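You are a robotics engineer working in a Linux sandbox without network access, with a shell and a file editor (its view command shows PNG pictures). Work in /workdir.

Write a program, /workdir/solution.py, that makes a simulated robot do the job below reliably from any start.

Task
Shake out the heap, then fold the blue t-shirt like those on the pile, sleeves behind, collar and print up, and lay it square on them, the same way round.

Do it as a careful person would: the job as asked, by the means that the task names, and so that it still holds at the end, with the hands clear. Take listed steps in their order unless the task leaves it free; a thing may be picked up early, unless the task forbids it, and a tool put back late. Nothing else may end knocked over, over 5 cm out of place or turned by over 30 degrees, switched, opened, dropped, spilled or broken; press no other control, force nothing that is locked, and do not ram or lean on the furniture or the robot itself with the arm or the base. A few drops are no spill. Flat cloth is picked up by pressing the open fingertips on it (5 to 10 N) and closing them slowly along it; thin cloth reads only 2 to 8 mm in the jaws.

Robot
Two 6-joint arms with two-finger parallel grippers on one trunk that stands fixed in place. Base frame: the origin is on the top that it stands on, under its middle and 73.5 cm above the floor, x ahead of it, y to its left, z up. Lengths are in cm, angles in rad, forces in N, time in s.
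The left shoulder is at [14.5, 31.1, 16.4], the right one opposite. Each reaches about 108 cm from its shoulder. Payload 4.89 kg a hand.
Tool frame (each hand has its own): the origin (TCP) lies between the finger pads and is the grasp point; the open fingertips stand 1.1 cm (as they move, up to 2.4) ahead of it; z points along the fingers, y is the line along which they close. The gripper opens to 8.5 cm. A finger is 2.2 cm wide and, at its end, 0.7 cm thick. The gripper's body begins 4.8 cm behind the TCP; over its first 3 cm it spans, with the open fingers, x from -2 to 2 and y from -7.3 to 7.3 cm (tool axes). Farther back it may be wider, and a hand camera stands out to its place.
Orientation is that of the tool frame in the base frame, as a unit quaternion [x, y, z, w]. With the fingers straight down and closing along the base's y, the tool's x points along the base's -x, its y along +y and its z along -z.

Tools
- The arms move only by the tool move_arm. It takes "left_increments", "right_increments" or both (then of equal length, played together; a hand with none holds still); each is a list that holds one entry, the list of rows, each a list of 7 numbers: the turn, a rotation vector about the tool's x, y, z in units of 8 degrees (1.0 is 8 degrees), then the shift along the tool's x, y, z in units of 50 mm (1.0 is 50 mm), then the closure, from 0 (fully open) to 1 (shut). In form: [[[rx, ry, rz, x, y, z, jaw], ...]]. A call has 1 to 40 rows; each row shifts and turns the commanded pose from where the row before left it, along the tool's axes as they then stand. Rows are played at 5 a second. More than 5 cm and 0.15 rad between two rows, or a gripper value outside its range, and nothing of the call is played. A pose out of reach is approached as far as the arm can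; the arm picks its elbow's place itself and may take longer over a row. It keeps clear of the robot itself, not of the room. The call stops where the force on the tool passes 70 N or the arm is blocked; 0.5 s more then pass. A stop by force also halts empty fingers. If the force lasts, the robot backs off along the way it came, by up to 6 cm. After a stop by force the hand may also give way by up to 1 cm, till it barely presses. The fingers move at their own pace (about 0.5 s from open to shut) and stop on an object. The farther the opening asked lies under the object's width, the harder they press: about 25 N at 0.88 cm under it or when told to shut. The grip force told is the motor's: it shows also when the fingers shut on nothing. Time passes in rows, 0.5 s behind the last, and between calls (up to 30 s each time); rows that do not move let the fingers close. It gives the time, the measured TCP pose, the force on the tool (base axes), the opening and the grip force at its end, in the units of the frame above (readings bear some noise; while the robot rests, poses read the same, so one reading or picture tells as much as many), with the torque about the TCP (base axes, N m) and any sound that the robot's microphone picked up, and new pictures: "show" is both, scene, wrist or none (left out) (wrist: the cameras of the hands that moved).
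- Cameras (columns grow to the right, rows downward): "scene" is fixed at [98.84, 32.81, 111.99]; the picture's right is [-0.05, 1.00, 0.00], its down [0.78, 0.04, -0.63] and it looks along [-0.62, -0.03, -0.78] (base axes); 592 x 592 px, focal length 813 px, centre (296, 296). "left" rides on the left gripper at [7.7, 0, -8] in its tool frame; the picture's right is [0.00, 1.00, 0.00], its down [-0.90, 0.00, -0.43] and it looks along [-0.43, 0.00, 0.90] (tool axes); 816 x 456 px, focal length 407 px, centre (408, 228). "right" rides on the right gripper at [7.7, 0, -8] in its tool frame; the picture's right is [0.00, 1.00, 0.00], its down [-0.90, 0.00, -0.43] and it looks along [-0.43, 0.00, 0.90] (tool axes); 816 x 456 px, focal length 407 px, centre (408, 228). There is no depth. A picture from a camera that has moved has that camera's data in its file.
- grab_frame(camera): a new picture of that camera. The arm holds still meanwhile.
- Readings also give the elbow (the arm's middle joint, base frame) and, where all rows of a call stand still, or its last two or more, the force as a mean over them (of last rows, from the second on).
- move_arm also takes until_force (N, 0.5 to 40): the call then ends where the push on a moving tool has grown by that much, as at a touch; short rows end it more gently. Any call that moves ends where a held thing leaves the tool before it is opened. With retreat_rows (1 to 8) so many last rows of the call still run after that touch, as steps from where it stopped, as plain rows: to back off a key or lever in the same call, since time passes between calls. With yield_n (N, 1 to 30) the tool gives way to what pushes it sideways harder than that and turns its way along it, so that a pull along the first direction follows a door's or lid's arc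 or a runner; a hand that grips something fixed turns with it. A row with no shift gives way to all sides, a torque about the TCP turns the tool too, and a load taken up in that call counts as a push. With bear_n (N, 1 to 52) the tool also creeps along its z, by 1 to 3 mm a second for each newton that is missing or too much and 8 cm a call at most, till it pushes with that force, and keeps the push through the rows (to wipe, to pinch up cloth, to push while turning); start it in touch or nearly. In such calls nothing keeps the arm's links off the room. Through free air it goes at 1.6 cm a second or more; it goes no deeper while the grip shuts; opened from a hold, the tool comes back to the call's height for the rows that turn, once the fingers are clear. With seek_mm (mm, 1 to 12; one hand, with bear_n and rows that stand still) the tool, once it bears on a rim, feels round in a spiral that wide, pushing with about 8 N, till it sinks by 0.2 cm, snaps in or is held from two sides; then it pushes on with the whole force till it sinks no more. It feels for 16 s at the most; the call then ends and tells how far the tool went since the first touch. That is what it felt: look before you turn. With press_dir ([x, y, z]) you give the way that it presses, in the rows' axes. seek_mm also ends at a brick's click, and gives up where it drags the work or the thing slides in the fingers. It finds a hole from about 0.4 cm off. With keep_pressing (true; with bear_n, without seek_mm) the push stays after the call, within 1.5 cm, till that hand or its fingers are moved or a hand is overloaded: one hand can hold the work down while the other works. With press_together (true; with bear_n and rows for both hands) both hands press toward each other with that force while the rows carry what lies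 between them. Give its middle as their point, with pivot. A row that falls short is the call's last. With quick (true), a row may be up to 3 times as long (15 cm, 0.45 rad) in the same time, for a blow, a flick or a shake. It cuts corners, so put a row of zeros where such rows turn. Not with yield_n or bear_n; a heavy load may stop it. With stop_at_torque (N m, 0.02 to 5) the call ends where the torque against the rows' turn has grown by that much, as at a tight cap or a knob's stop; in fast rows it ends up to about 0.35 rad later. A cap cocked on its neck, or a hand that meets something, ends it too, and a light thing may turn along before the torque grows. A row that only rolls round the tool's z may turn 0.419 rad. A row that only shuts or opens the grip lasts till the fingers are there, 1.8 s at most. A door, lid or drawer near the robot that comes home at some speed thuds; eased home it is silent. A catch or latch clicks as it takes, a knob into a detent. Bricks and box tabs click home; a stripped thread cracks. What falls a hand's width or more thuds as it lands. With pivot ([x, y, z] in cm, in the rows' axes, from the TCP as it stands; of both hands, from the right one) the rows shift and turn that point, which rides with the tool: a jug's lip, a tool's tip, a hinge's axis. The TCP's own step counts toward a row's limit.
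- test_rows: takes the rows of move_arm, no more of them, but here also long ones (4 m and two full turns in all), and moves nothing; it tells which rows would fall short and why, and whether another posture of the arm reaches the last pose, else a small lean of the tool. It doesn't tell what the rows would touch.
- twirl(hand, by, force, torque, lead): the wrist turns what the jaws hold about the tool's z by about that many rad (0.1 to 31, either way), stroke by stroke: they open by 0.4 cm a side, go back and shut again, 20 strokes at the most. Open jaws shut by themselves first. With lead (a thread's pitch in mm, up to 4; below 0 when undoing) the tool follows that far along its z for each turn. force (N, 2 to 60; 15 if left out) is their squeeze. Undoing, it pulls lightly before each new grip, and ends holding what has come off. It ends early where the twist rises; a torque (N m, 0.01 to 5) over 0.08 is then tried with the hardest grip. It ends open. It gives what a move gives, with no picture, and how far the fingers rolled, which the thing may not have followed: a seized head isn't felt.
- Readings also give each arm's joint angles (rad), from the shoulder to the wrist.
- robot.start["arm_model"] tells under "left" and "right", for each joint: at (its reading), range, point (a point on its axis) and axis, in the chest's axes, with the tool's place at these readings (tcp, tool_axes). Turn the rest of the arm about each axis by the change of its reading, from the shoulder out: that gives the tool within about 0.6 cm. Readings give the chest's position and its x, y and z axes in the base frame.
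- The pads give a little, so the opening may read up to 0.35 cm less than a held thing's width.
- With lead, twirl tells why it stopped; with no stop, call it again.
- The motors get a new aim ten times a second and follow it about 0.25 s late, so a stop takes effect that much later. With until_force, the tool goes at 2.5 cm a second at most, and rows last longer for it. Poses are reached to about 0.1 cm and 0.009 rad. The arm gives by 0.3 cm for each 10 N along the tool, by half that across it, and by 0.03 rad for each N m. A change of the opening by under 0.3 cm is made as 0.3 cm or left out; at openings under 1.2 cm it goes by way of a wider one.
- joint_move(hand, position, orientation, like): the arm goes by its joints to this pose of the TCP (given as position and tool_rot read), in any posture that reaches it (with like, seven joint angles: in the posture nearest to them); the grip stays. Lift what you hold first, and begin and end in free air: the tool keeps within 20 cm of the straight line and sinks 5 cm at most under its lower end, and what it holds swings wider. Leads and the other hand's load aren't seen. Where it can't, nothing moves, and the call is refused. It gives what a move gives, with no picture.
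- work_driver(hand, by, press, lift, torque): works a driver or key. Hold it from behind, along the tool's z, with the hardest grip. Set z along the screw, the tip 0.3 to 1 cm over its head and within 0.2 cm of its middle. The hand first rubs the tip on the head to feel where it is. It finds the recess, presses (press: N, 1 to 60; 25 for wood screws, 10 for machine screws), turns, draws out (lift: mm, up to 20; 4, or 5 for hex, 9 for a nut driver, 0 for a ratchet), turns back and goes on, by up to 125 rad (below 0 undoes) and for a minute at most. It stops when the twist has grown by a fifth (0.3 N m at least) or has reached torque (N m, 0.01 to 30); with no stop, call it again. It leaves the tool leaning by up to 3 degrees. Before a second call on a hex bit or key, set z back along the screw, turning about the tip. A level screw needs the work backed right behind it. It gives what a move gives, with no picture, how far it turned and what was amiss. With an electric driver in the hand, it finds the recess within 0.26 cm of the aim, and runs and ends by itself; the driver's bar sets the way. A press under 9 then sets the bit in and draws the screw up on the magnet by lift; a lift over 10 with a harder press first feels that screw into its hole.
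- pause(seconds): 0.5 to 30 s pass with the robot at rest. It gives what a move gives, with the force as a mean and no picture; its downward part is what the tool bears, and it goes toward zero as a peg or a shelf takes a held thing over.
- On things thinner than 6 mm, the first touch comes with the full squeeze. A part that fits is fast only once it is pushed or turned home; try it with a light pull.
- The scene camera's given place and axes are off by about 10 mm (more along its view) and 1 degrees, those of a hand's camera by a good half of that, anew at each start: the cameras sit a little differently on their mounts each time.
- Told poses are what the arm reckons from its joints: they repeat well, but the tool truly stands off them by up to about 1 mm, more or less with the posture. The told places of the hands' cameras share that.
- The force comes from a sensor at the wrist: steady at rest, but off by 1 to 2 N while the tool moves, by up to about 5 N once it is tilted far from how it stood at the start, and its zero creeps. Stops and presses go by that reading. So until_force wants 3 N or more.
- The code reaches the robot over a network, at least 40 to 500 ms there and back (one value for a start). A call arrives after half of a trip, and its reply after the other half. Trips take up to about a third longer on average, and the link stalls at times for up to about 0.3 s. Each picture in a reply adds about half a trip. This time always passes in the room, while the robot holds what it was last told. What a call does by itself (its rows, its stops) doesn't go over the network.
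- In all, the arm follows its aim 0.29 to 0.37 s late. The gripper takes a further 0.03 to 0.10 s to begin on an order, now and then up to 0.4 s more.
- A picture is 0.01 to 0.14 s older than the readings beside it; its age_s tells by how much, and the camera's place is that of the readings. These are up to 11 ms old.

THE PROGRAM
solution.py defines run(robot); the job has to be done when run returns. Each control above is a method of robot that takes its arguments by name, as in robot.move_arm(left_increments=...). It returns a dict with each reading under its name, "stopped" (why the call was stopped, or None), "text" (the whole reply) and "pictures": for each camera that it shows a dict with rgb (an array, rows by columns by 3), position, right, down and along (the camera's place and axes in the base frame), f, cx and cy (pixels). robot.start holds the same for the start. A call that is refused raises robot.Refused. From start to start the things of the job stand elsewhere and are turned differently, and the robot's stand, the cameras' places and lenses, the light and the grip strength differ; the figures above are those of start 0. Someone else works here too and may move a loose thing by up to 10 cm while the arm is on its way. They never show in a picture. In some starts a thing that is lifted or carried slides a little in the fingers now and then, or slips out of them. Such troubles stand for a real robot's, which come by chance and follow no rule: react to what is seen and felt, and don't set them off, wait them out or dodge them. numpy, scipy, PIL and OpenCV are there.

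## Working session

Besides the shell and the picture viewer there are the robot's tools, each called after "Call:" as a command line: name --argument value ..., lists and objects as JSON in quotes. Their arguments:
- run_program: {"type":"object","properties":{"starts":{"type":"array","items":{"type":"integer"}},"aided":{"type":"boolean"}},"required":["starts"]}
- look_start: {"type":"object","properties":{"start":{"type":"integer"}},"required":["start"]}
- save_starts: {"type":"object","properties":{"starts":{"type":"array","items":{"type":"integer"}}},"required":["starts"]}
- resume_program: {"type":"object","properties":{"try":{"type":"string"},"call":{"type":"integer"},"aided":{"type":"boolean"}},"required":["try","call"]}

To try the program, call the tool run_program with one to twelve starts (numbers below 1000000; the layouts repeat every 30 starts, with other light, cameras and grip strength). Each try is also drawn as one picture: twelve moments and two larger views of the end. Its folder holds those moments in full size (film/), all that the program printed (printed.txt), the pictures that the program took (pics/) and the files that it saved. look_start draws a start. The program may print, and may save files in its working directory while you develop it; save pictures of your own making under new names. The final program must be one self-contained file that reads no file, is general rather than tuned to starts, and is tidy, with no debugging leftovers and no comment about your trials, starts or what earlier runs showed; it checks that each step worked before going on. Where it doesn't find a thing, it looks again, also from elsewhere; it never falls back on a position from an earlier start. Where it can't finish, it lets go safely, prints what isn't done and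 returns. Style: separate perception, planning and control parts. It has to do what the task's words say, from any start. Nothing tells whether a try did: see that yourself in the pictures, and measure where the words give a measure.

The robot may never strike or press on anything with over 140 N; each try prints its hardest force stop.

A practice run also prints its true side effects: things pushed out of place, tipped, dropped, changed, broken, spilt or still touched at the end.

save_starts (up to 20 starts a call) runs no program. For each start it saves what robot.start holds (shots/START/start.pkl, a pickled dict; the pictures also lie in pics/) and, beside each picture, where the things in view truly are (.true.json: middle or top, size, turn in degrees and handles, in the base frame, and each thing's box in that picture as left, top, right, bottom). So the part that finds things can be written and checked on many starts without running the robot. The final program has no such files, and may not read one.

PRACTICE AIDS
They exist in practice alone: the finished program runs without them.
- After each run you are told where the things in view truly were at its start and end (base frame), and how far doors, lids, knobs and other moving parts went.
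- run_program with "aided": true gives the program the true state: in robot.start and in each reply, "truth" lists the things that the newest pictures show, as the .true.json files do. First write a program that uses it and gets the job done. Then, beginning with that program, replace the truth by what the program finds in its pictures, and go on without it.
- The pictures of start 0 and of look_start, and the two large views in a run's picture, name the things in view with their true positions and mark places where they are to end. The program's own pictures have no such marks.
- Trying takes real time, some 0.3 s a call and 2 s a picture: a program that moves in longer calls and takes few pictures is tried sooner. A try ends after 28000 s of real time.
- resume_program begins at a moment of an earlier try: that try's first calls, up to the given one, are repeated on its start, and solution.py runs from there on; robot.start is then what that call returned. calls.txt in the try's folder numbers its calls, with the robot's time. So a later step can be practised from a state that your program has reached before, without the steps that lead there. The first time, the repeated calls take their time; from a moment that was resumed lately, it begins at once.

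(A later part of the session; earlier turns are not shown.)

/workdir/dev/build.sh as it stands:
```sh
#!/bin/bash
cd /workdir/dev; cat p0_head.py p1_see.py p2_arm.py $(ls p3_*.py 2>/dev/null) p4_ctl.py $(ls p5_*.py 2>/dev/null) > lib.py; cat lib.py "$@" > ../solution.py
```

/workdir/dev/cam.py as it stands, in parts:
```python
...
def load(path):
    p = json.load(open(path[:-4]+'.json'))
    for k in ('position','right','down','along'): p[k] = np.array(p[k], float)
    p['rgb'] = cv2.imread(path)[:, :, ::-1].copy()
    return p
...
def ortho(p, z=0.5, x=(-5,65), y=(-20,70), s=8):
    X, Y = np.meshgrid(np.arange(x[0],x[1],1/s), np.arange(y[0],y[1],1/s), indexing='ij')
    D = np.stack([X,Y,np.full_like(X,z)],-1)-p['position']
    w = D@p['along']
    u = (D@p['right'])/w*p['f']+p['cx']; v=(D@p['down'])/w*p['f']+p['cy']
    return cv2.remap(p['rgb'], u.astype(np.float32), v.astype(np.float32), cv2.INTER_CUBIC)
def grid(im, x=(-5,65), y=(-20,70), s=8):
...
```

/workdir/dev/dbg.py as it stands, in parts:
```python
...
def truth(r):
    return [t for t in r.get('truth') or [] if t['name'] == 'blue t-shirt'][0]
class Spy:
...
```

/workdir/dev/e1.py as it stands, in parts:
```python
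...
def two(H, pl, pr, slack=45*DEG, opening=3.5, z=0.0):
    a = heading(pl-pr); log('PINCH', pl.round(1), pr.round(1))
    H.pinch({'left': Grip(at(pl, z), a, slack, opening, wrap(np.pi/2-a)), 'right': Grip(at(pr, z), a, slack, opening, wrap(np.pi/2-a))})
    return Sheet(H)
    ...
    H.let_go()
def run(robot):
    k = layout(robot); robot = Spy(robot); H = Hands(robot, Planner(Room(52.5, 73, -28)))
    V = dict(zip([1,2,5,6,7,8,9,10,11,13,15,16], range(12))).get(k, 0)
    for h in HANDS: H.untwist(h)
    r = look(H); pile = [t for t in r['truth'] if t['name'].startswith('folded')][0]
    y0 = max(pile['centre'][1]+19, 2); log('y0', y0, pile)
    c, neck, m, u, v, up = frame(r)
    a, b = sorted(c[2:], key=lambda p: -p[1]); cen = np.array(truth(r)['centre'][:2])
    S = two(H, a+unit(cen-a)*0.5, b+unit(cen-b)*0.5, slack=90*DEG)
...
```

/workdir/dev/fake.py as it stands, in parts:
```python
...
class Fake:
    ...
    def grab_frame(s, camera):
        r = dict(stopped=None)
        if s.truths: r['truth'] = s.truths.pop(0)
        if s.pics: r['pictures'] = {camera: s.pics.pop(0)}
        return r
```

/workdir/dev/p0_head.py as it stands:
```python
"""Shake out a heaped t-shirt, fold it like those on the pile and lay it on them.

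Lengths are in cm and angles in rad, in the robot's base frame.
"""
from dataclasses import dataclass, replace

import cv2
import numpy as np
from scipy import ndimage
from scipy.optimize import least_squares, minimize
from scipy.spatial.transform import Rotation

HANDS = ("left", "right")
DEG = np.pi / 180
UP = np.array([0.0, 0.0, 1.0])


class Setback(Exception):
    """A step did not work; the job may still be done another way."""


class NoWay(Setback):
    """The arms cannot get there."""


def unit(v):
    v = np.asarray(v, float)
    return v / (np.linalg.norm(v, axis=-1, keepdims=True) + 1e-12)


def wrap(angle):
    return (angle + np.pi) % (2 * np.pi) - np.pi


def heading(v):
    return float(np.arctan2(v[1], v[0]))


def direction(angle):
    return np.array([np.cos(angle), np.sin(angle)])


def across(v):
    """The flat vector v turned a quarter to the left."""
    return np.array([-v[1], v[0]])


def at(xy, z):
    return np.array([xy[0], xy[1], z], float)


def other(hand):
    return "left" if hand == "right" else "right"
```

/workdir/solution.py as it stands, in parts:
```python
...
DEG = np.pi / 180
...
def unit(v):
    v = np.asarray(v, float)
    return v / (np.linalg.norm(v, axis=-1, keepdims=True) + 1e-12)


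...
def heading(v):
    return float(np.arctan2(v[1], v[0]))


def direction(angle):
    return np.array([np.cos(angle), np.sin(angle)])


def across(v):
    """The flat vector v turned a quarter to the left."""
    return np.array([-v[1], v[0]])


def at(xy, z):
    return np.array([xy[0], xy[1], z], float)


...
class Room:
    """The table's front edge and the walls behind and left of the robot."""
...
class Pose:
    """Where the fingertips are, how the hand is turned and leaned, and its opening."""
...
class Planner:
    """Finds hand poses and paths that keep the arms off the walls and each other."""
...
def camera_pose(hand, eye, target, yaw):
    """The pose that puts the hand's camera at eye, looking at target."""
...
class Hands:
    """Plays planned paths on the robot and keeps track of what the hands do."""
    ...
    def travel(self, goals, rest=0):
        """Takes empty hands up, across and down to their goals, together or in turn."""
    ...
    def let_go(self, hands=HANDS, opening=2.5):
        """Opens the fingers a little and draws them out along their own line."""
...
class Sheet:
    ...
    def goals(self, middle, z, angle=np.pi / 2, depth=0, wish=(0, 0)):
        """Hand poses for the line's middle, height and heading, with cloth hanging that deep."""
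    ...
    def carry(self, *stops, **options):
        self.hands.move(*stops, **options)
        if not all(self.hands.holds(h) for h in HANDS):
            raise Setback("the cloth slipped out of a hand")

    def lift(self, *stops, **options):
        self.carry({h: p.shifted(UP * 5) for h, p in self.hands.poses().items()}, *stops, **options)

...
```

Call:
run_program --starts '[1,2,5,6,7,8,9,10,11,13,15,16]' --aided true

```text
start 1: the program crashed; ended at 73 s after 28 calls; force stops 0; side effects: stamped tee is still touched; picture: runs/010_start1/film.png
truly, at the start (base frame, cm): blue t-shirt middle [25.3, 23.1, 3.0], its own corners (two of the hem, then the upper outer ends) [[24.5, 30.2, 0.2], [25.1, 24.7, 0.1], [15.1, 19.5, 0.1], [32.8, 29.1, 0.1]], the middle of its top edge [22.6, 14.5, 0.4], 20% lying open; folded blue t-shirt middle [34.3, -25.3, 3.7], turned 78.0 degrees; folded blue t-shirt middle [33.3, -25.1, 1.6], turned 75.0 degrees; small grey board middle [33.7, -25.6, 0.3], turned 76.0 degrees
truly, at the end (base frame, cm): blue t-shirt middle [36.5, 42.1, 30.5], its own corners (two of the hem, then the upper outer ends) [[35.5, 52.7, 37.0], [36.4, 43.0, 45.4], [42.7, 39.7, 11.4], [36.4, 48.2, 20.8]], the middle of its top edge [31.1, 41.2, 16.5], 12% lying open
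Traceback (most recent call last):
  File "solution.py", line 572, in run
    spread(H, S, y0+22, 31, 44, extra=8, x0=19, x1=50)
    ~~~~~~^^^^^^^^^^^^^^^^^^^^^^^^^^^^^^^^^^^^^^^^^^^^
  File "solution.py", line 547, in spread
    S.lift(S.goals(np.array([36., yc]), top))
    ~~~~~~^^^^^^^^^^^^^^^^^^^^^^^^^^^^^^^^^^^
  File "solution.py", line 480, in lift
    self.carry({h: p.shifted(UP * 5) for h, p in self.hands.poses().items()}, *stops, **options)
    ~~~~~~~~~~^^^^^^^^^^^^^^^^^^^^^^^^^^^^^^^^^^^^^^^^^^^^^^^^^^^^^^^^^^^^^^^^^^^^^^^^^^^^^^^^^^
  File "solution.py", line 477, in carry
    raise Setback("the cloth slipped out of a hand")
<run_path>.Setback: the cloth slipped out of a hand

start 2: the program ran to its end; ended at 119 s after 45 calls; force stops 0; side effects: none; picture: runs/010_start2/film.png
truly, at the start (base frame, cm): blue t-shirt middle [22.7, 24.9, 3.0], its own corners (two of the hem, then the upper outer ends) [[23.5, 17.8, 0.2], [22.9, 23.3, 0.1], [32.9, 28.5, 0.1], [15.2, 18.9, 0.1]], the middle of its top edge [25.4, 33.5, 0.4], 20% lying open; folded blue t-shirt middle [28.5, -9.3, 3.7], turned 81.0 degrees; folded blue t-shirt middle [27.5, -9.0, 1.6], turned 78.0 degrees; small grey board middle [27.9, -9.6, 0.3], turned 80.0 degrees
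truly, at the end (base frame, cm): blue t-shirt middle [41.5, 31.8, 0.8], its own corners (two of the hem, then the upper outer ends) [[41.2, 51.9, 1.1], [31.6, 55.5, 0.5], [43.8, 25.9, 0.7], [38.0, 16.6, 0.4]], the middle of its top edge [41.1, 12.6, 0.2], 54% lying open; folded blue t-shirt middle [28.5, -9.3, 3.7], turned 81.0 degrees
2 1 {'name': 'blue t-shirt', 'centre': [41.5, 31.8, 0.8], 'corners': [[50.6, 12.4, 1.4], [50.6, 53.5, 0.9], [31.6, 55.5, 0.5], [32.1, 14.4, 0.6]], 'top_z': 2.5, 'own_corners': [[41.2, 51.9, 1.1], [31.6, 55.5, 0.5], [43.8, 25.9, 0.7], [38.0, 16.6, 0.4]], 'lies_open': 0.54, 'neck': [41.1, 12.6, 0.2]}

start 5: the program crashed; ended at 62 s after 24 calls; force stops 0; side effects: none; picture: runs/010_start5/film.png
truly, at the start (base frame, cm): blue t-shirt middle [25.3, 23.1, 3.0], its own corners (two of the hem, then the upper outer ends) [[24.5, 30.2, 0.2], [25.1, 24.7, 0.1], [15.1, 19.5, 0.1], [32.8, 29.1, 0.1]], the middle of its top edge [22.6, 14.5, 0.4], 20% lying open; folded blue t-shirt middle [31.8, -22.2, 3.7], turned 106.0 degrees; folded blue t-shirt middle [30.9, -23.4, 1.6], turned 103.0 degrees; small grey board middle [31.5, -22.8, 0.3], turned 105.0 degrees
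truly, at the end (base frame, cm): blue t-shirt middle [45.9, 36.5, 1.6], its own corners (two of the hem, then the upper outer ends) [[52.7, 35.2, 4.6], [55.6, 35.4, 1.0], [53.9, 22.6, 0.0], [27.9, 46.8, 0.1]], the middle of its top edge [46.4, 36.5, 3.5], 27% lying open; folded blue t-shirt middle [31.8, -22.2, 3.7], turned 106.0 degrees; folded blue t-shirt middle [30.9, -23.4, 1.6], turned 103.0 degrees; small grey board middle [31.5, -22.8, 0.3], turned 105.0 degrees
Traceback (most recent call last):
  File "solution.py", line 571, in run
    S = two(H, *sorted([h_, s_], key=lambda p: -p[1]), slack=60*DEG)
  File "solution.py", line 543, in two
    H.pinch({'left': Grip(at(pl, z), a, slack, opening, wrap(np.pi/2-a)), 'right': Grip(at(pr, z), a, slack, opening, wrap(np.pi/2-a))})
    ~~~~~~~^^^^^^^^^^^^^^^^^^^^^^^^^^^^^^^^^^^^^^^^^^^^^^^^^^^^^^^^^^^^^^^^^^^^^^^^^^^^^^^^^^^^^^^^^^^^^^^^^^^^^^^^^^^^^^^^^^^^^^^^^^^^^
  File "solution.py", line 438, in pinch
    self.travel({h: p.shifted(UP * 4) for h, p in poses.items()})
    ~~~~~~~~~~~^^^^^^^^^^^^^^^^^^^^^^^^^^^^^^^^^^^^^^^^^^^^^^^^^^
  File "solution.py", line 423, in travel
    raise NoWay("no clear way for the hands")
<run_path>.NoWay: no clear way for the hands

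start 6: the program crashed; ended at 99 s after 28 calls; force stops 0; side effects: stamped tee is still touched; picture: runs/010_start6/film.png
truly, at the start (base frame, cm): blue t-shirt middle [25.3, 23.1, 3.0], its own corners (two of the hem, then the upper outer ends) [[24.5, 30.2, 0.2], [25.1, 24.7, 0.1], [15.1, 19.5, 0.1], [32.8, 29.1, 0.1]], the middle of its top edge [22.6, 14.5, 0.4], 20% lying open; folded blue t-shirt middle [33.6, -15.8, 3.7], turned 93.0 degrees; folded blue t-shirt middle [32.4, -16.4, 1.6], turned 90.0 degrees; small grey board middle [33.1, -16.3, 0.3], turned 92.0 degrees
truly, at the end (base frame, cm): blue t-shirt middle [36.0, 7.2, 32.4], its own corners (two of the hem, then the upper outer ends) [[33.7, -1.1, 34.8], [34.2, 7.4, 43.9], [41.3, 5.1, 14.9], [28.7, 4.1, 22.5]], the middle of its top edge [31.7, 12.9, 21.5], 15% lying open
Traceback (most recent call last):
  File "solution.py", line 572, in run
    spread(H, S, y0+22, 31, 44, extra=8, x0=19, x1=50)
    ~~~~~~^^^^^^^^^^^^^^^^^^^^^^^^^^^^^^^^^^^^^^^^^^^^
  File "solution.py", line 547, in spread
    S.lift(S.goals(np.array([36., yc]), top))
    ~~~~~~^^^^^^^^^^^^^^^^^^^^^^^^^^^^^^^^^^^
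  File "solution.py", line 480, in lift
    self.carry({h: p.shifted(UP * 5) for h, p in self.hands.poses().items()}, *stops, **options)
    ~~~~~~~~~~^^^^^^^^^^^^^^^^^^^^^^^^^^^^^^^^^^^^^^^^^^^^^^^^^^^^^^^^^^^^^^^^^^^^^^^^^^^^^^^^^^
  File "solution.py", line 477, in carry
    raise Setback("the cloth slipped out of a hand")
<run_path>.Setback: the cloth slipped out of a hand

start 7: the program crashed; ended at 97 s after 30 calls; force stops 0; side effects: stamped tee is still touched; picture: runs/010_start7/film.png
truly, at the start (base frame, cm): blue t-shirt middle [22.7, 24.9, 3.0], its own corners (two of the hem, then the upper outer ends) [[23.5, 17.8, 0.2], [22.9, 23.3, 0.1], [32.9, 28.5, 0.1], [15.2, 18.9, 0.1]], the middle of its top edge [25.4, 33.5, 0.4], 20% lying open; folded blue t-shirt middle [31.7, -25.7, 3.7], turned 76.0 degrees; folded blue t-shirt middle [30.7, -25.7, 1.6], turned 73.0 degrees; small grey board middle [31.0, -26.0, 0.3], turned 75.0 degrees
truly, at the end (base frame, cm): blue t-shirt middle [36.2, 10.8, 19.8], its own corners (two of the hem, then the upper outer ends) [[36.6, 4.2, 18.2], [35.9, 8.1, 46.4], [30.3, 12.0, 14.5], [30.8, 8.9, 0.5]], the middle of its top edge [45.5, 9.3, 5.6], 13% lying open
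Traceback (most recent call last):
  File "solution.py", line 572, in run
    spread(H, S, y0+22, 31, 44, extra=8, x0=19, x1=50)
    ~~~~~~^^^^^^^^^^^^^^^^^^^^^^^^^^^^^^^^^^^^^^^^^^^^
  File "solution.py", line 549, in spread
    S.carry(S.goals(np.array([36., yc]), top)); shake(H, HANDS)
    ~~~~~~~^^^^^^^^^^^^^^^^^^^^^^^^^^^^^^^^^^^
  File "solution.py", line 477, in carry
    raise Setback("the cloth slipped out of a hand")
<run_path>.Setback: the cloth slipped out of a hand

start 8: the program crashed; ended at 83 s after 28 calls; force stops 0; side effects: stamped tee is still touched; picture: runs/010_start8/film.png
truly, at the start (base frame, cm): blue t-shirt middle [22.7, 24.9, 3.0], its own corners (two of the hem, then the upper outer ends) [[23.5, 17.8, 0.2], [22.9, 23.3, 0.1], [32.9, 28.5, 0.1], [15.2, 18.9, 0.1]], the middle of its top edge [25.4, 33.5, 0.4], 20% lying open; folded blue t-shirt middle [30.8, -24.3, 3.7], turned 78.0 degrees; folded blue t-shirt middle [29.8, -24.2, 1.6], turned 75.0 degrees; small grey board middle [30.2, -24.6, 0.3], turned 77.0 degrees
truly, at the end (base frame, cm): blue t-shirt middle [35.2, 38.0, 17.1], its own corners (two of the hem, then the upper outer ends) [[37.1, 42.2, 41.8], [31.2, 43.3, 18.7], [25.4, 35.2, 0.8], [36.9, 43.3, 11.2]], the middle of its top edge [37.3, 37.4, 0.3], 16% lying open
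Traceback (most recent call last):
  File "solution.py", line 572, in run
    spread(H, S, y0+22, 31, 44, extra=8, x0=19, x1=50)
    ~~~~~~^^^^^^^^^^^^^^^^^^^^^^^^^^^^^^^^^^^^^^^^^^^^
  File "solution.py", line 547, in spread
    S.lift(S.goals(np.array([36., yc]), top))
    ~~~~~~^^^^^^^^^^^^^^^^^^^^^^^^^^^^^^^^^^^
  File "solution.py", line 480, in lift
    self.carry({h: p.shifted(UP * 5) for h, p in self.hands.poses().items()}, *stops, **options)
    ~~~~~~~~~~^^^^^^^^^^^^^^^^^^^^^^^^^^^^^^^^^^^^^^^^^^^^^^^^^^^^^^^^^^^^^^^^^^^^^^^^^^^^^^^^^^
  File "solution.py", line 477, in carry
    raise Setback("the cloth slipped out of a hand")
<run_path>.Setback: the cloth slipped out of a hand

start 9: the program crashed; ended at 110 s after 39 calls; force stops 0; side effects: stamped tee is still touched; picture: runs/010_start9/film.png
truly, at the start (base frame, cm): blue t-shirt middle [25.3, 23.1, 3.0], its own corners (two of the hem, then the upper outer ends) [[24.5, 30.2, 0.2], [25.1, 24.7, 0.1], [15.1, 19.5, 0.1], [32.8, 29.1, 0.1]], the middle of its top edge [22.6, 14.5, 0.4], 20% lying open; folded blue t-shirt middle [30.2, -15.3, 3.7], turned 110.0 degrees; folded blue t-shirt middle [29.3, -16.2, 1.6], turned 107.0 degrees; small grey board middle [29.8, -15.9, 0.3], turned 109.0 degrees
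truly, at the end (base frame, cm): blue t-shirt middle [41.1, 13.0, 21.2], its own corners (two of the hem, then the upper outer ends) [[36.5, 18.1, 12.4], [45.4, 12.6, 2.6], [42.9, 11.3, 8.0], [34.8, 16.5, 23.9]], the middle of its top edge [43.3, 7.7, 26.3], 14% lying open
Traceback (most recent call last):
  File "solution.py", line 578, in run
    S.lift(S.goals(np.array([42., yc]), 39)); shake(H, HANDS, 1)
    ~~~~~~^^^^^^^^^^^^^^^^^^^^^^^^^^^^^^^^^^
  File "solution.py", line 480, in lift
    self.carry({h: p.shifted(UP * 5) for h, p in self.hands.poses().items()}, *stops, **options)
    ~~~~~~~~~~^^^^^^^^^^^^^^^^^^^^^^^^^^^^^^^^^^^^^^^^^^^^^^^^^^^^^^^^^^^^^^^^^^^^^^^^^^^^^^^^^^
  File "solution.py", line 477, in carry
    raise Setback("the cloth slipped out of a hand")
<run_path>.Setback: the cloth slipped out of a hand

start 10: the program crashed; ended at 85 s after 28 calls; force stops 0; side effects: none; picture: runs/010_start10/film.png
truly, at the start (base frame, cm): blue t-shirt middle [22.7, 24.9, 3.0], its own corners (two of the hem, then the upper outer ends) [[23.5, 17.8, 0.2], [22.9, 23.3, 0.1], [32.9, 28.5, 0.1], [15.2, 18.9, 0.1]], the middle of its top edge [25.4, 33.5, 0.4], 20% lying open; folded blue t-shirt middle [31.9, -12.0, 3.7], turned 89.0 degrees; folded blue t-shirt middle [30.9, -12.2, 1.6], turned 86.0 degrees; small grey board middle [31.4, -12.4, 0.3], turned 87.0 degrees
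truly, at the end (base frame, cm): blue t-shirt middle [39.4, 32.0, 0.2], its own corners (two of the hem, then the upper outer ends) [[55.0, 49.1, -6.1], [29.7, 56.4, 0.2], [19.1, 27.7, 0.8], [55.6, 19.9, -4.2]], the middle of its top edge [36.6, 14.1, 0.2], 82% lying open
Traceback (most recent call last):
  File "solution.py", line 572, in run
    spread(H, S, y0+22, 31, 44, extra=8, x0=19, x1=50)
    ~~~~~~^^^^^^^^^^^^^^^^^^^^^^^^^^^^^^^^^^^^^^^^^^^^
  File "solution.py", line 547, in spread
    S.lift(S.goals(np.array([36., yc]), top))
    ~~~~~~^^^^^^^^^^^^^^^^^^^^^^^^^^^^^^^^^^^
  File "solution.py", line 480, in lift
    self.carry({h: p.shifted(UP * 5) for h, p in self.hands.poses().items()}, *stops, **options)
    ~~~~~~~~~~^^^^^^^^^^^^^^^^^^^^^^^^^^^^^^^^^^^^^^^^^^^^^^^^^^^^^^^^^^^^^^^^^^^^^^^^^^^^^^^^^^
  File "solution.py", line 477, in carry
    raise Setback("the cloth slipped out of a hand")
<run_path>.Setback: the cloth slipped out of a hand

start 11: the program ran to its end; ended at 129 s after 45 calls; force stops 0; side effects: none; picture: runs/010_start11/film.png
truly, at the start (base frame, cm): blue t-shirt middle [22.7, 24.9, 3.0], its own corners (two of the hem, then the upper outer ends) [[23.5, 17.8, 0.2], [22.9, 23.3, 0.1], [32.9, 28.5, 0.1], [15.2, 18.9, 0.1]], the middle of its top edge [25.4, 33.5, 0.4], 20% lying open; folded blue t-shirt middle [31.8, -21.8, 3.7], turned 95.0 degrees; folded blue t-shirt middle [30.6, -22.5, 1.6], turned 92.0 degrees; small grey board middle [31.3, -22.3, 0.3], turned 94.0 degrees
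truly, at the end (base frame, cm): blue t-shirt middle [41.9, 25.6, 0.8], its own corners (two of the hem, then the upper outer ends) [[34.3, 2.5, 0.2], [45.7, 4.5, 0.2], [46.7, 36.2, 3.1], [45.2, 34.2, 0.1]], the middle of its top edge [41.3, 44.4, 0.2], 56% lying open; folded blue t-shirt middle [31.8, -21.8, 3.7], turned 95.0 degrees; folded blue t-shirt middle [30.6, -22.5, 1.6], turned 92.0 degrees; small grey board middle [31.3, -22.3, 0.3], turned 94.0 degrees
11 8 {'name': 'blue t-shirt', 'centre': [41.9, 25.6, 0.8], 'corners': [[51.1, 4.5, 0.9], [50.7, 43.6, 1.8], [31.6, 43.3, 0.3], [31.4, 2.2, 0.3]], 'top_z': 3.9, 'own_corners': [[34.3, 2.5, 0.2], [45.7, 4.5, 0.2], [46.7, 36.2, 3.1], [45.2, 34.2, 0.1]], 'lies_open': 0.56, 'neck': [41.3, 44.4, 0.2]}

start 13: the program ran to its end; ended at 124 s after 46 calls; force stops 0; side effects: none; picture: runs/010_start13/film.png
truly, at the start (base frame, cm): blue t-shirt middle [22.7, 24.9, 3.0], its own corners (two of the hem, then the upper outer ends) [[23.5, 17.8, 0.2], [22.9, 23.3, 0.1], [32.9, 28.5, 0.1], [15.2, 18.9, 0.1]], the middle of its top edge [25.4, 33.5, 0.4], 20% lying open; folded blue t-shirt middle [33.4, -18.7, 3.7], turned 96.0 degrees; folded blue t-shirt middle [32.2, -19.5, 1.6], turned 94.0 degrees; small grey board middle [32.9, -19.2, 0.3], turned 95.0 degrees
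truly, at the end (base frame, cm): blue t-shirt middle [38.1, 16.9, 1.8], its own corners (two of the hem, then the upper outer ends) [[48.7, 36.4, 1.4], [27.5, 26.4, 0.4], [30.3, 10.9, 0.4], [36.9, 17.3, 0.4]], the middle of its top edge [31.5, 5.4, 1.4], 42% lying open; folded blue t-shirt middle [33.4, -18.7, 3.7], turned 96.0 degrees; folded blue t-shirt middle [32.2, -19.5, 1.6], turned 94.0 degrees; small grey board middle [32.9, -19.2, 0.3], turned 95.0 degrees
13 9 {'name': 'blue t-shirt', 'centre': [38.1, 16.9, 1.8], 'corners': [[48.7, 11.1, 1.8], [49.7, 37.0, 0.2], [24.7, 26.8, 0.2], [31.6, 3.5, 0.7]], 'top_z': 6.6, 'own_corners': [[48.7, 36.4, 1.4], [27.5, 26.4, 0.4], [30.3, 10.9, 0.4], [36.9, 17.3, 0.4]], 'lies_open': 0.42, 'neck': [31.5, 5.4, 1.4]}

start 15: the program ran to its end; ended at 108 s after 45 calls; force stops 0; side effects: none; picture: runs/010_start15/film.png
truly, at the start (base frame, cm): blue t-shirt middle [22.7, 24.9, 3.0], its own corners (two of the hem, then the upper outer ends) [[23.5, 17.8, 0.2], [22.9, 23.3, 0.1], [32.9, 28.5, 0.1], [15.2, 18.9, 0.1]], the middle of its top edge [25.4, 33.5, 0.4], 20% lying open; folded blue t-shirt middle [28.9, -13.1, 3.7], turned 109.0 degrees; folded blue t-shirt middle [28.0, -14.1, 1.6], turned 107.0 degrees; small grey board middle [28.5, -13.7, 0.3], turned 108.0 degrees
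truly, at the end (base frame, cm): blue t-shirt middle [42.0, 29.0, 0.9], its own corners (two of the hem, then the upper outer ends) [[32.7, 6.3, 0.2], [45.3, 8.5, 0.2], [44.7, 40.8, 2.5], [45.2, 37.2, 0.1]], the middle of its top edge [40.2, 48.5, 0.2], 52% lying open; folded blue t-shirt middle [28.9, -13.1, 3.7], turned 109.0 degrees; folded blue t-shirt middle [28.0, -14.1, 1.6], turned 107.0 degrees; small grey board middle [28.5, -13.7, 0.3], turned 108.0 degrees
15 10 {'name': 'blue t-shirt', 'centre': [42.0, 29.0, 0.9], 'corners': [[49.3, 48.1, 2.2], [32.6, 47.6, 1.2], [30.7, 6.6, 0.8], [50.4, 7.4, 1.2]], 'top_z': 3.2, 'own_corners': [[32.7, 6.3, 0.2], [45.3, 8.5, 0.2], [44.7, 40.8, 2.5], [45.2, 37.2, 0.1]], 'lies_open': 0.52, 'neck': [40.2, 48.5, 0.2]}

start 16: the program crashed; ended at 80 s after 28 calls; force stops 0; side effects: stamped tee is still touched; picture: runs/010_start16/film.png
truly, at the start (base frame, cm): blue t-shirt middle [22.7, 24.9, 3.0], its own corners (two of the hem, then the upper outer ends) [[23.5, 17.8, 0.2], [22.9, 23.3, 0.1], [32.9, 28.5, 0.1], [15.2, 18.9, 0.1]], the middle of its top edge [25.4, 33.5, 0.4], 20% lying open; folded blue t-shirt middle [32.6, -24.1, 3.7], turned 112.0 degrees; folded blue t-shirt middle [31.8, -24.9, 1.6], turned 109.0 degrees; small grey board middle [32.3, -24.7, 0.3], turned 111.0 degrees
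truly, at the end (base frame, cm): blue t-shirt middle [35.2, 39.2, 19.2], its own corners (two of the hem, then the upper outer ends) [[32.6, 42.4, 41.9], [30.4, 39.1, 21.1], [28.9, 34.2, 2.2], [32.1, 45.4, 13.3]], the middle of its top edge [41.1, 41.1, 1.7], 15% lying open
Traceback (most recent call last):
  File "solution.py", line 572, in run
    spread(H, S, y0+22, 31, 44, extra=8, x0=19, x1=50)
    ~~~~~~^^^^^^^^^^^^^^^^^^^^^^^^^^^^^^^^^^^^^^^^^^^^
  File "solution.py", line 547, in spread
    S.lift(S.goals(np.array([36., yc]), top))
    ~~~~~~^^^^^^^^^^^^^^^^^^^^^^^^^^^^^^^^^^^
  File "solution.py", line 480, in lift
    self.carry({h: p.shifted(UP * 5) for h, p in self.hands.poses().items()}, *stops, **options)
    ~~~~~~~~~~^^^^^^^^^^^^^^^^^^^^^^^^^^^^^^^^^^^^^^^^^^^^^^^^^^^^^^^^^^^^^^^^^^^^^^^^^^^^^^^^^^
  File "solution.py", line 477, in carry
    raise Setback("the cloth slipped out of a hand")
<run_path>.Setback: the cloth slipped out of a hand
```

```bash
cd /workdir && for k in 1 2 5 6 7 8 9 10 11 13 15 16; do echo $k $(ls runs/010_start$k/pics/*_left.png | xargs -n1 basename); done; cat > dev/seq.py <<'E'
#!/usr/bin/env python3
"""seq.py out run scale first n starts... : top views of the left camera's pictures, a row per start"""
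import sys,os,glob; sys.path.insert(0,os.path.dirname(__file__))
from cam import *
out,run,s,first,n=sys.argv[1],sys.argv[2],float(sys.argv[3]),int(sys.argv[4]),int(sys.argv[5]); x=(6,60); y=(-6,66)
rows=[]
for k in sys.argv[6:]:
    fs=sorted(glob.glob(f'/workdir/runs/{run}_start{k}/pics/*_left.png'))[first:first+n]; ims=[]
    for f in fs:
        m=grid(ortho(load(f),0.5,x,y,s),x,y,s); t=k+' '+os.path.basename(f)[:3]
        cv2.putText(m,t,(20,24),0,0.5,(0,0,0),3);cv2.putText(m,t,(20,24),0,0.5,(255,255,255),1); ims.append(m)
    while len(ims)<n: ims.append(np.zeros((int(round((x[1]-x[0])*s)),int(round((y[1]-y[0])*s)),3),np.uint8))
    rows.append(np.hstack(ims))
cv2.imwrite(out,np.vstack(rows)[:,:,::-1])
E
python3 dev/seq.py /tmp/a.png 010 5 2 4 2 11 15 13 9; python3 dev/seq.py /tmp/b.png 010 5 2 2 1 5 6 7 ;python3 dev/seq.py /tmp/c.png 010 5 2 2 8 10 16 9; python3 -c "
import cv2,numpy as np
cv2.imwrite('/tmp/b.png',np.hstack([cv2.imread('/tmp/b.png'),cv2.imread('/tmp/c.png')]))"
```

```text
1 000_left.png 002_left.png 017_left.png 032_left.png
2 000_left.png 002_left.png 017_left.png 032_left.png 047_left.png 060_left.png
5 000_left.png 002_left.png 017_left.png 032_left.png
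6 000_left.png 002_left.png 017_left.png 034_left.png
7 000_left.png 002_left.png 017_left.png 034_left.png
8 000_left.png 002_left.png 017_left.png 032_left.png
9 000_left.png 002_left.png 017_left.png 032_left.png 048_left.png
10 000_left.png 002_left.png 018_left.png 032_left.png
11 000_left.png 002_left.png 017_left.png 033_left.png 048_left.png 061_left.png
13 000_left.png 004_left.png 018_left.png 033_left.png 049_left.png 063_left.png
15 000_left.png 002_left.png 017_left.png 032_left.png 047_left.png 060_left.png
16 000_left.png 002_left.png 017_left.png 033_left.png
```

View /tmp/a.png

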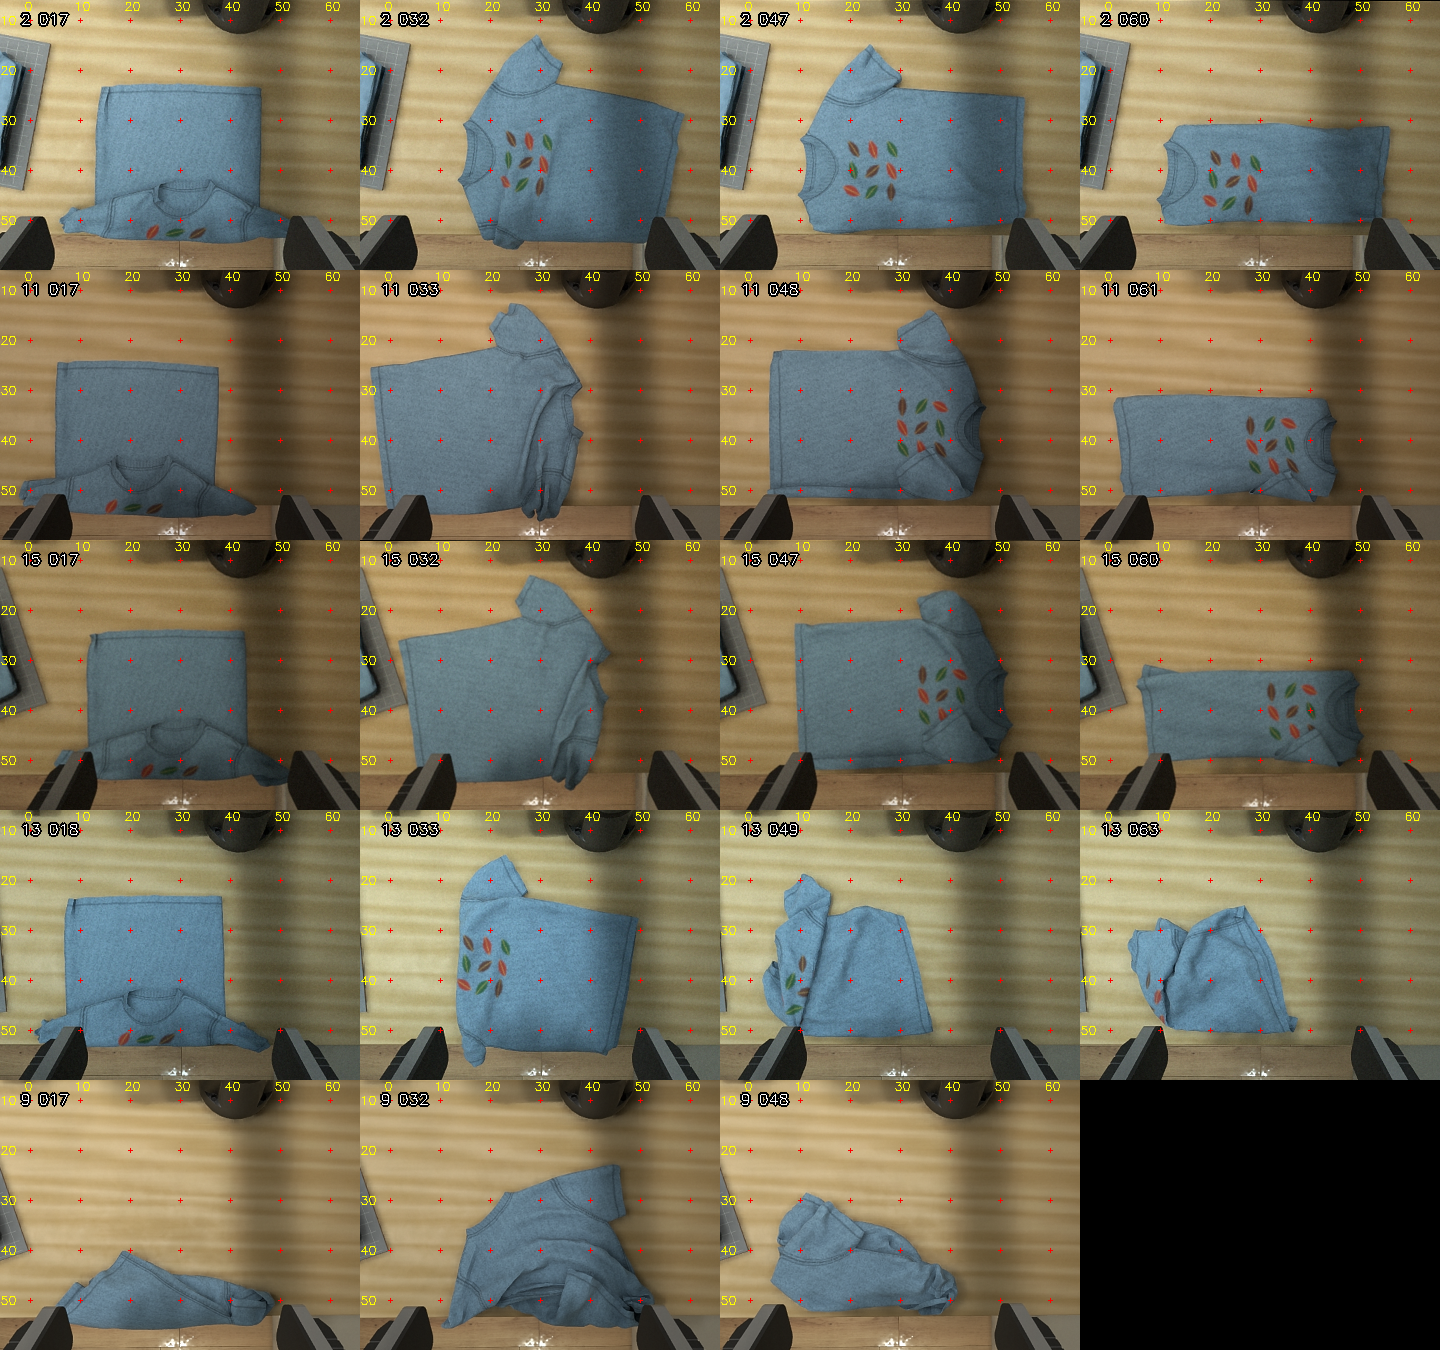

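View /tmp/b.png

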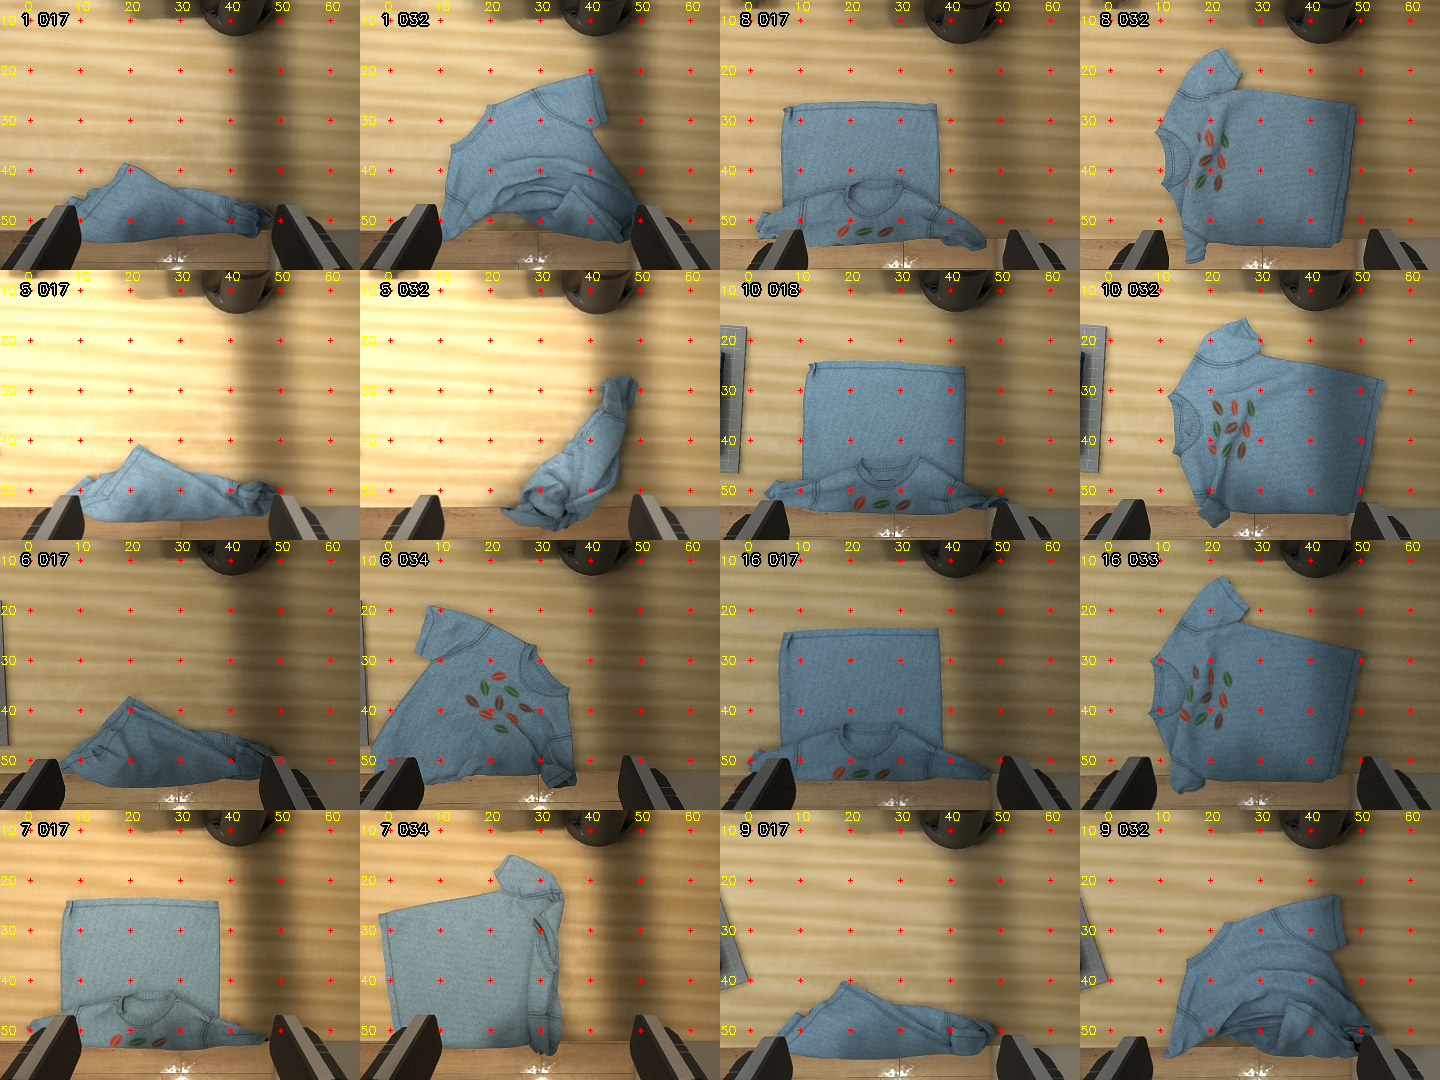

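```bash
cd /workdir
python3 - <<'E'
s=open('/workdir/dev/e1.py').read()
open('/workdir/dev/ehelp.py','w').write(s[:s.index('def run(')])
E
cat > dev/e2.py <<'E'

def close_look(H, c):
    H.travel({'right': Pose(np.array([35., -55, 35]), 0.0, np.zeros(2), 3.5), 'left': camera_pose('left', at(c+[2,0], 42), at(c, 0), 0.0)})
    H.robot.grab_frame(camera='left')
    H.travel({'left': camera_pose('left', at(c+[22,18], 26), at(c, 3), 0.6)})
    return H.robot.grab_frame(camera='left')
def run(robot):
    robot = Spy(robot); H = Hands(robot, Planner(Room(52.5, 73, -28)))
    pc = np.array([28.5, -9.3]); out = direction((81-90)*DEG); top = 4.8
    hem = np.array([41.0, 55.0]); a = unit(np.array([41.1, 12.6])-hem); u = across(a)
    if VARIANT == 1:
        m = hem+a*21
        S = two(H, m-u*np.sign(u[0])*8, m+u*np.sign(u[0])*8, slack=0, opening=3.0)
        ang = heading(across(out))
        S.lift(S.goals(m+a*4, 26, S.angle), S.goals(pc-out*12.5, top+25, ang), rest=3)
        S.carry(S.goals(pc-out*12.5, top+23.5, ang), S.goals(pc+out*11, top+1.5, ang, wish=-out*35*DEG))
    else:
        m = hem+a*40
        S = two(H, m+u*np.sign(u[0])*8.3, m-u*np.sign(u[0])*8.3, slack=0, opening=3.0)
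        ang = heading(across(out))
        S.lift(S.goals(m-a*15, 25, S.angle), S.goals(m-a*25, top+44, S.angle), S.goals(pc-out*9, top+44, ang), rest=6)
        S.carry(S.goals(pc-out*9, top+41, ang), S.goals(pc+out*11, top+20.5, ang), rest=2)
        S.carry(S.goals(pc-out*9, top+1.5, ang))
    H.let_go()
    r = close_look(H, pc); print(truth(r))
VARIANT = 1
E
dev/build.sh dbg.py ehelp.py e2.py; cat > /tmp/t4.py <<'E'
import sys,os,time; sys.path[:0]=['/workdir','/workdir/dev']; os.chdir('/tmp')
import solution, fake, numpy as np
for v in (1,2):
    solution.VARIANT=v
    f=fake.Fake(2,[[dict(name='blue t-shirt',own_corners=0,neck=0,lies_open=0,top_z=0)]]*3)
    try: solution.run(f)
    except solution.Setback as e: print('FAIL',e,solution.LOG[-2:])
    print(f.t)
E
python3 /tmp/t4.py; tail -3 runs/010_start2/calls.txt; cut -c1-220 runs/010_start2/log.txt | tail -22
```

```text
{'name': 'blue t-shirt', 'own_corners': 0, 'neck': 0, 'lies_open': 0, 'top_z': 0}
20.400000000000002
{'name': 'blue t-shirt', 'own_corners': 0, 'neck': 0, 'lies_open': 0, 'top_z': 0}
23.800000000000004
43 116.8 s move_arm
44 119.0 s move_arm
45 119.1 s grab_frame
up True
PINCH [45.3 50.7] [49.5 13.9]
#36 move_arm 10 ['quick'] t=97.4 wall=1105 | [44.8, 50.5, 6.2] F[0.0, -0.2, 0.4] w3.53 g0.1 | [49.5, 13.7, 6.0] F[0.2, -0.1, 0.3] w3.53 g0.0
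      own [[46.1, 52.6, 0.2], [26.0, 54.4, 0.2], [17.8, 24.3, 0.8], [43.1, 19.4, 0.4]] neck [39.9, 12.3, 0.2] open 0.79 top 2.4
#37 move_arm 2 [] t=98.5 wall=1110 | [45.3, 50.7, 2.8] F[-0.2, 0.1, 0.9] w3.53 g0.4 | [49.6, 13.9, 2.8] F[0.0, -0.4, 0.7] w3.53 g0.2
      own [[46.1, 52.6, 0.1], [26.0, 54.4, 0.2], [17.8, 24.3, 0.8], [43.1, 19.4, 0.4]] neck [39.9, 12.3, 0.2] open 0.79 top 2.3
#38 move_arm 8 ['bear_n'] t=106.5 wall=1184 | [45.3, 50.7, 2.8] F[-0.2, -0.7, 7.3] w0.59 g3.9 | [49.7, 14.0, 2.6] F[0.4, 0.3, 6.3] w0.32 g30.0
      own [[45.4, 52.6, 0.1], [27.1, 54.8, 0.2], [18.2, 23.6, 0.8], [43.6, 19.3, 0.4]] neck [41.4, 12.2, 0.2] open 0.76 top 2.8
#39 move_arm 10 [] t=109.2 wall=1226 | [42.0, 50.1, 41.1] F[0.1, -0.5, -0.6] w0.35 g29.3 | [41.8, 13.5, 40.9] F[0.3, -0.3, -1.0] w0.32 g29.9
      own [[43.5, 52.1, 27.6], [40.1, 55.7, 21.1], [39.6, 25.6, 7.6], [43.7, 16.7, 25.4]] neck [40.9, 12.7, 30.2] open 0.14 top 40.3
#40 move_arm 3 ['quick'] t=110.7 wall=1249 | [42.0, 50.1, 41.1] F[-0.5, -0.2, -0.6] w0.35 g30.2 | [41.9, 13.5, 40.8] F[0.1, -0.2, -0.8] w0.32 g29.4
      own [[44.7, 52.1, 27.9], [39.1, 55.3, 21.1], [34.7, 26.1, 8.5], [46.6, 16.8, 26.0]] neck [39.8, 13.0, 30.4] open 0.22 top 40.2
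#41 move_arm 9 [] t=113.2 wall=1278 | [30.9, 50.1, 21.8] F[-0.6, -0.4, -0.2] w0.35 g29.8 | [30.5, 13.2, 21.8] F[0.3, -0.4, -0.2] w0.32 g29.8
      own [[32.3, 51.8, 8.3], [28.1, 54.8, 1.3], [43.3, 25.9, 0.8], [32.2, 16.6, 6.3]] neck [30.1, 12.4, 11.2] open 0.23 top 21.2
#42 move_arm 6 [] t=115.1 wall=1309 | [49.5, 50.2, 3.3] F[0.5, -0.1, 0.7] w0.35 g29.9 | [49.6, 13.1, 3.3] F[0.2, -0.5, -0.1] w0.32 g30.2
      own [[41.7, 52.0, 1.1], [31.8, 55.5, 0.6], [43.9, 25.9, 0.7], [38.1, 16.6, 0.4]] neck [41.2, 12.5, 0.2] open 0.53 top 2.9
#43 move_arm 4 [] t=116.8 wall=1321 | [49.4, 50.2, 9.3] F[-0.6, 0.3, -0.3] w2.55 g0.0 | [49.5, 13.1, 9.4] F[-0.2, 0.1, -0.4] w2.52 g0.0
      own [[41.2, 51.9, 1.1], [31.6, 55.5, 0.5], [43.8, 25.9, 0.7], [38.0, 16.6, 0.4]] neck [41.1, 12.6, 0.2] open 0.54 top 2.5
#44 move_arm 8 ['quick'] t=119.0 wall=1324 | [44.8, 30.1, 45.2] F[-0.3, -0.8, 0.5] w8.5 g0.1 | [39.9, -34.9, 37.4] F[-0.1, -0.5, -0.1] w3.53 g0.0
      own [[41.2, 51.9, 1.1], [31.6, 55.5, 0.5], [43.8, 25.9, 0.7], [38.0, 16.6, 0.4]] neck [41.1, 12.6, 0.2] open 0.54 top 2.5
#45 grab_frame 0 ['camera'] t=None wall=1325
      own [[41.2, 51.9, 1.1], [31.6, 55.5, 0.5], [43.8, 25.9, 0.7], [38.0, 16.6, 0.4]] neck [41.1, 12.6, 0.2] open 0.54 top 2.5
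```

Call:
resume_program --try "010_start2" --call 44 --aided true

```text
start 2: the program ran to its end; ended at 146 s after 10 calls; force stops 0; side effects: none; picture: runs/011_start2/film.png
truly, at the start (base frame, cm): blue t-shirt middle [22.7, 24.9, 3.0], its own corners (two of the hem, then the upper outer ends) [[23.5, 17.8, 0.2], [22.9, 23.3, 0.1], [32.9, 28.5, 0.1], [15.2, 18.9, 0.1]], the middle of its top edge [25.4, 33.5, 0.4], 20% lying open; folded blue t-shirt middle [28.5, -9.3, 3.7], turned 81.0 degrees; folded blue t-shirt middle [27.5, -9.0, 1.6], turned 78.0 degrees; small grey board middle [27.9, -9.6, 0.3], turned 80.0 degrees
truly, at the end (base frame, cm): blue t-shirt middle [29.4, -11.5, 5.4], its own corners (two of the hem, then the upper outer ends) [[19.0, -18.5, 3.8], [23.4, -5.4, 4.9], [26.8, -4.1, 6.6], [19.8, -20.2, 0.9]], the middle of its top edge [19.2, -8.0, 4.9], 36% lying open; folded blue t-shirt middle [28.5, -9.3, 3.7], turned 81.0 degrees; folded blue t-shirt middle [27.5, -9.0, 1.6], turned 78.0 degrees; small grey board middle [27.9, -9.6, 0.3], turned 80.0 degrees
{'name': 'blue t-shirt', 'centre': [29.4, -11.5, 5.4], 'corners': [[41.0, -1.8, 6.4], [25.3, 3.2, 4.7], [19.9, -24.4, 1.7], [38.0, -20.5, 5.7]], 'top_z': 8.0, 'own_corners': [[19.0, -18.5, 3.8], [23.4, -5.4, 4.9], [26.8, -4.1, 6.6], [19.8, -20.2, 0.9]], 'lies_open': 0.36, 'neck': [19.2, -8.0, 4.9]}
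```

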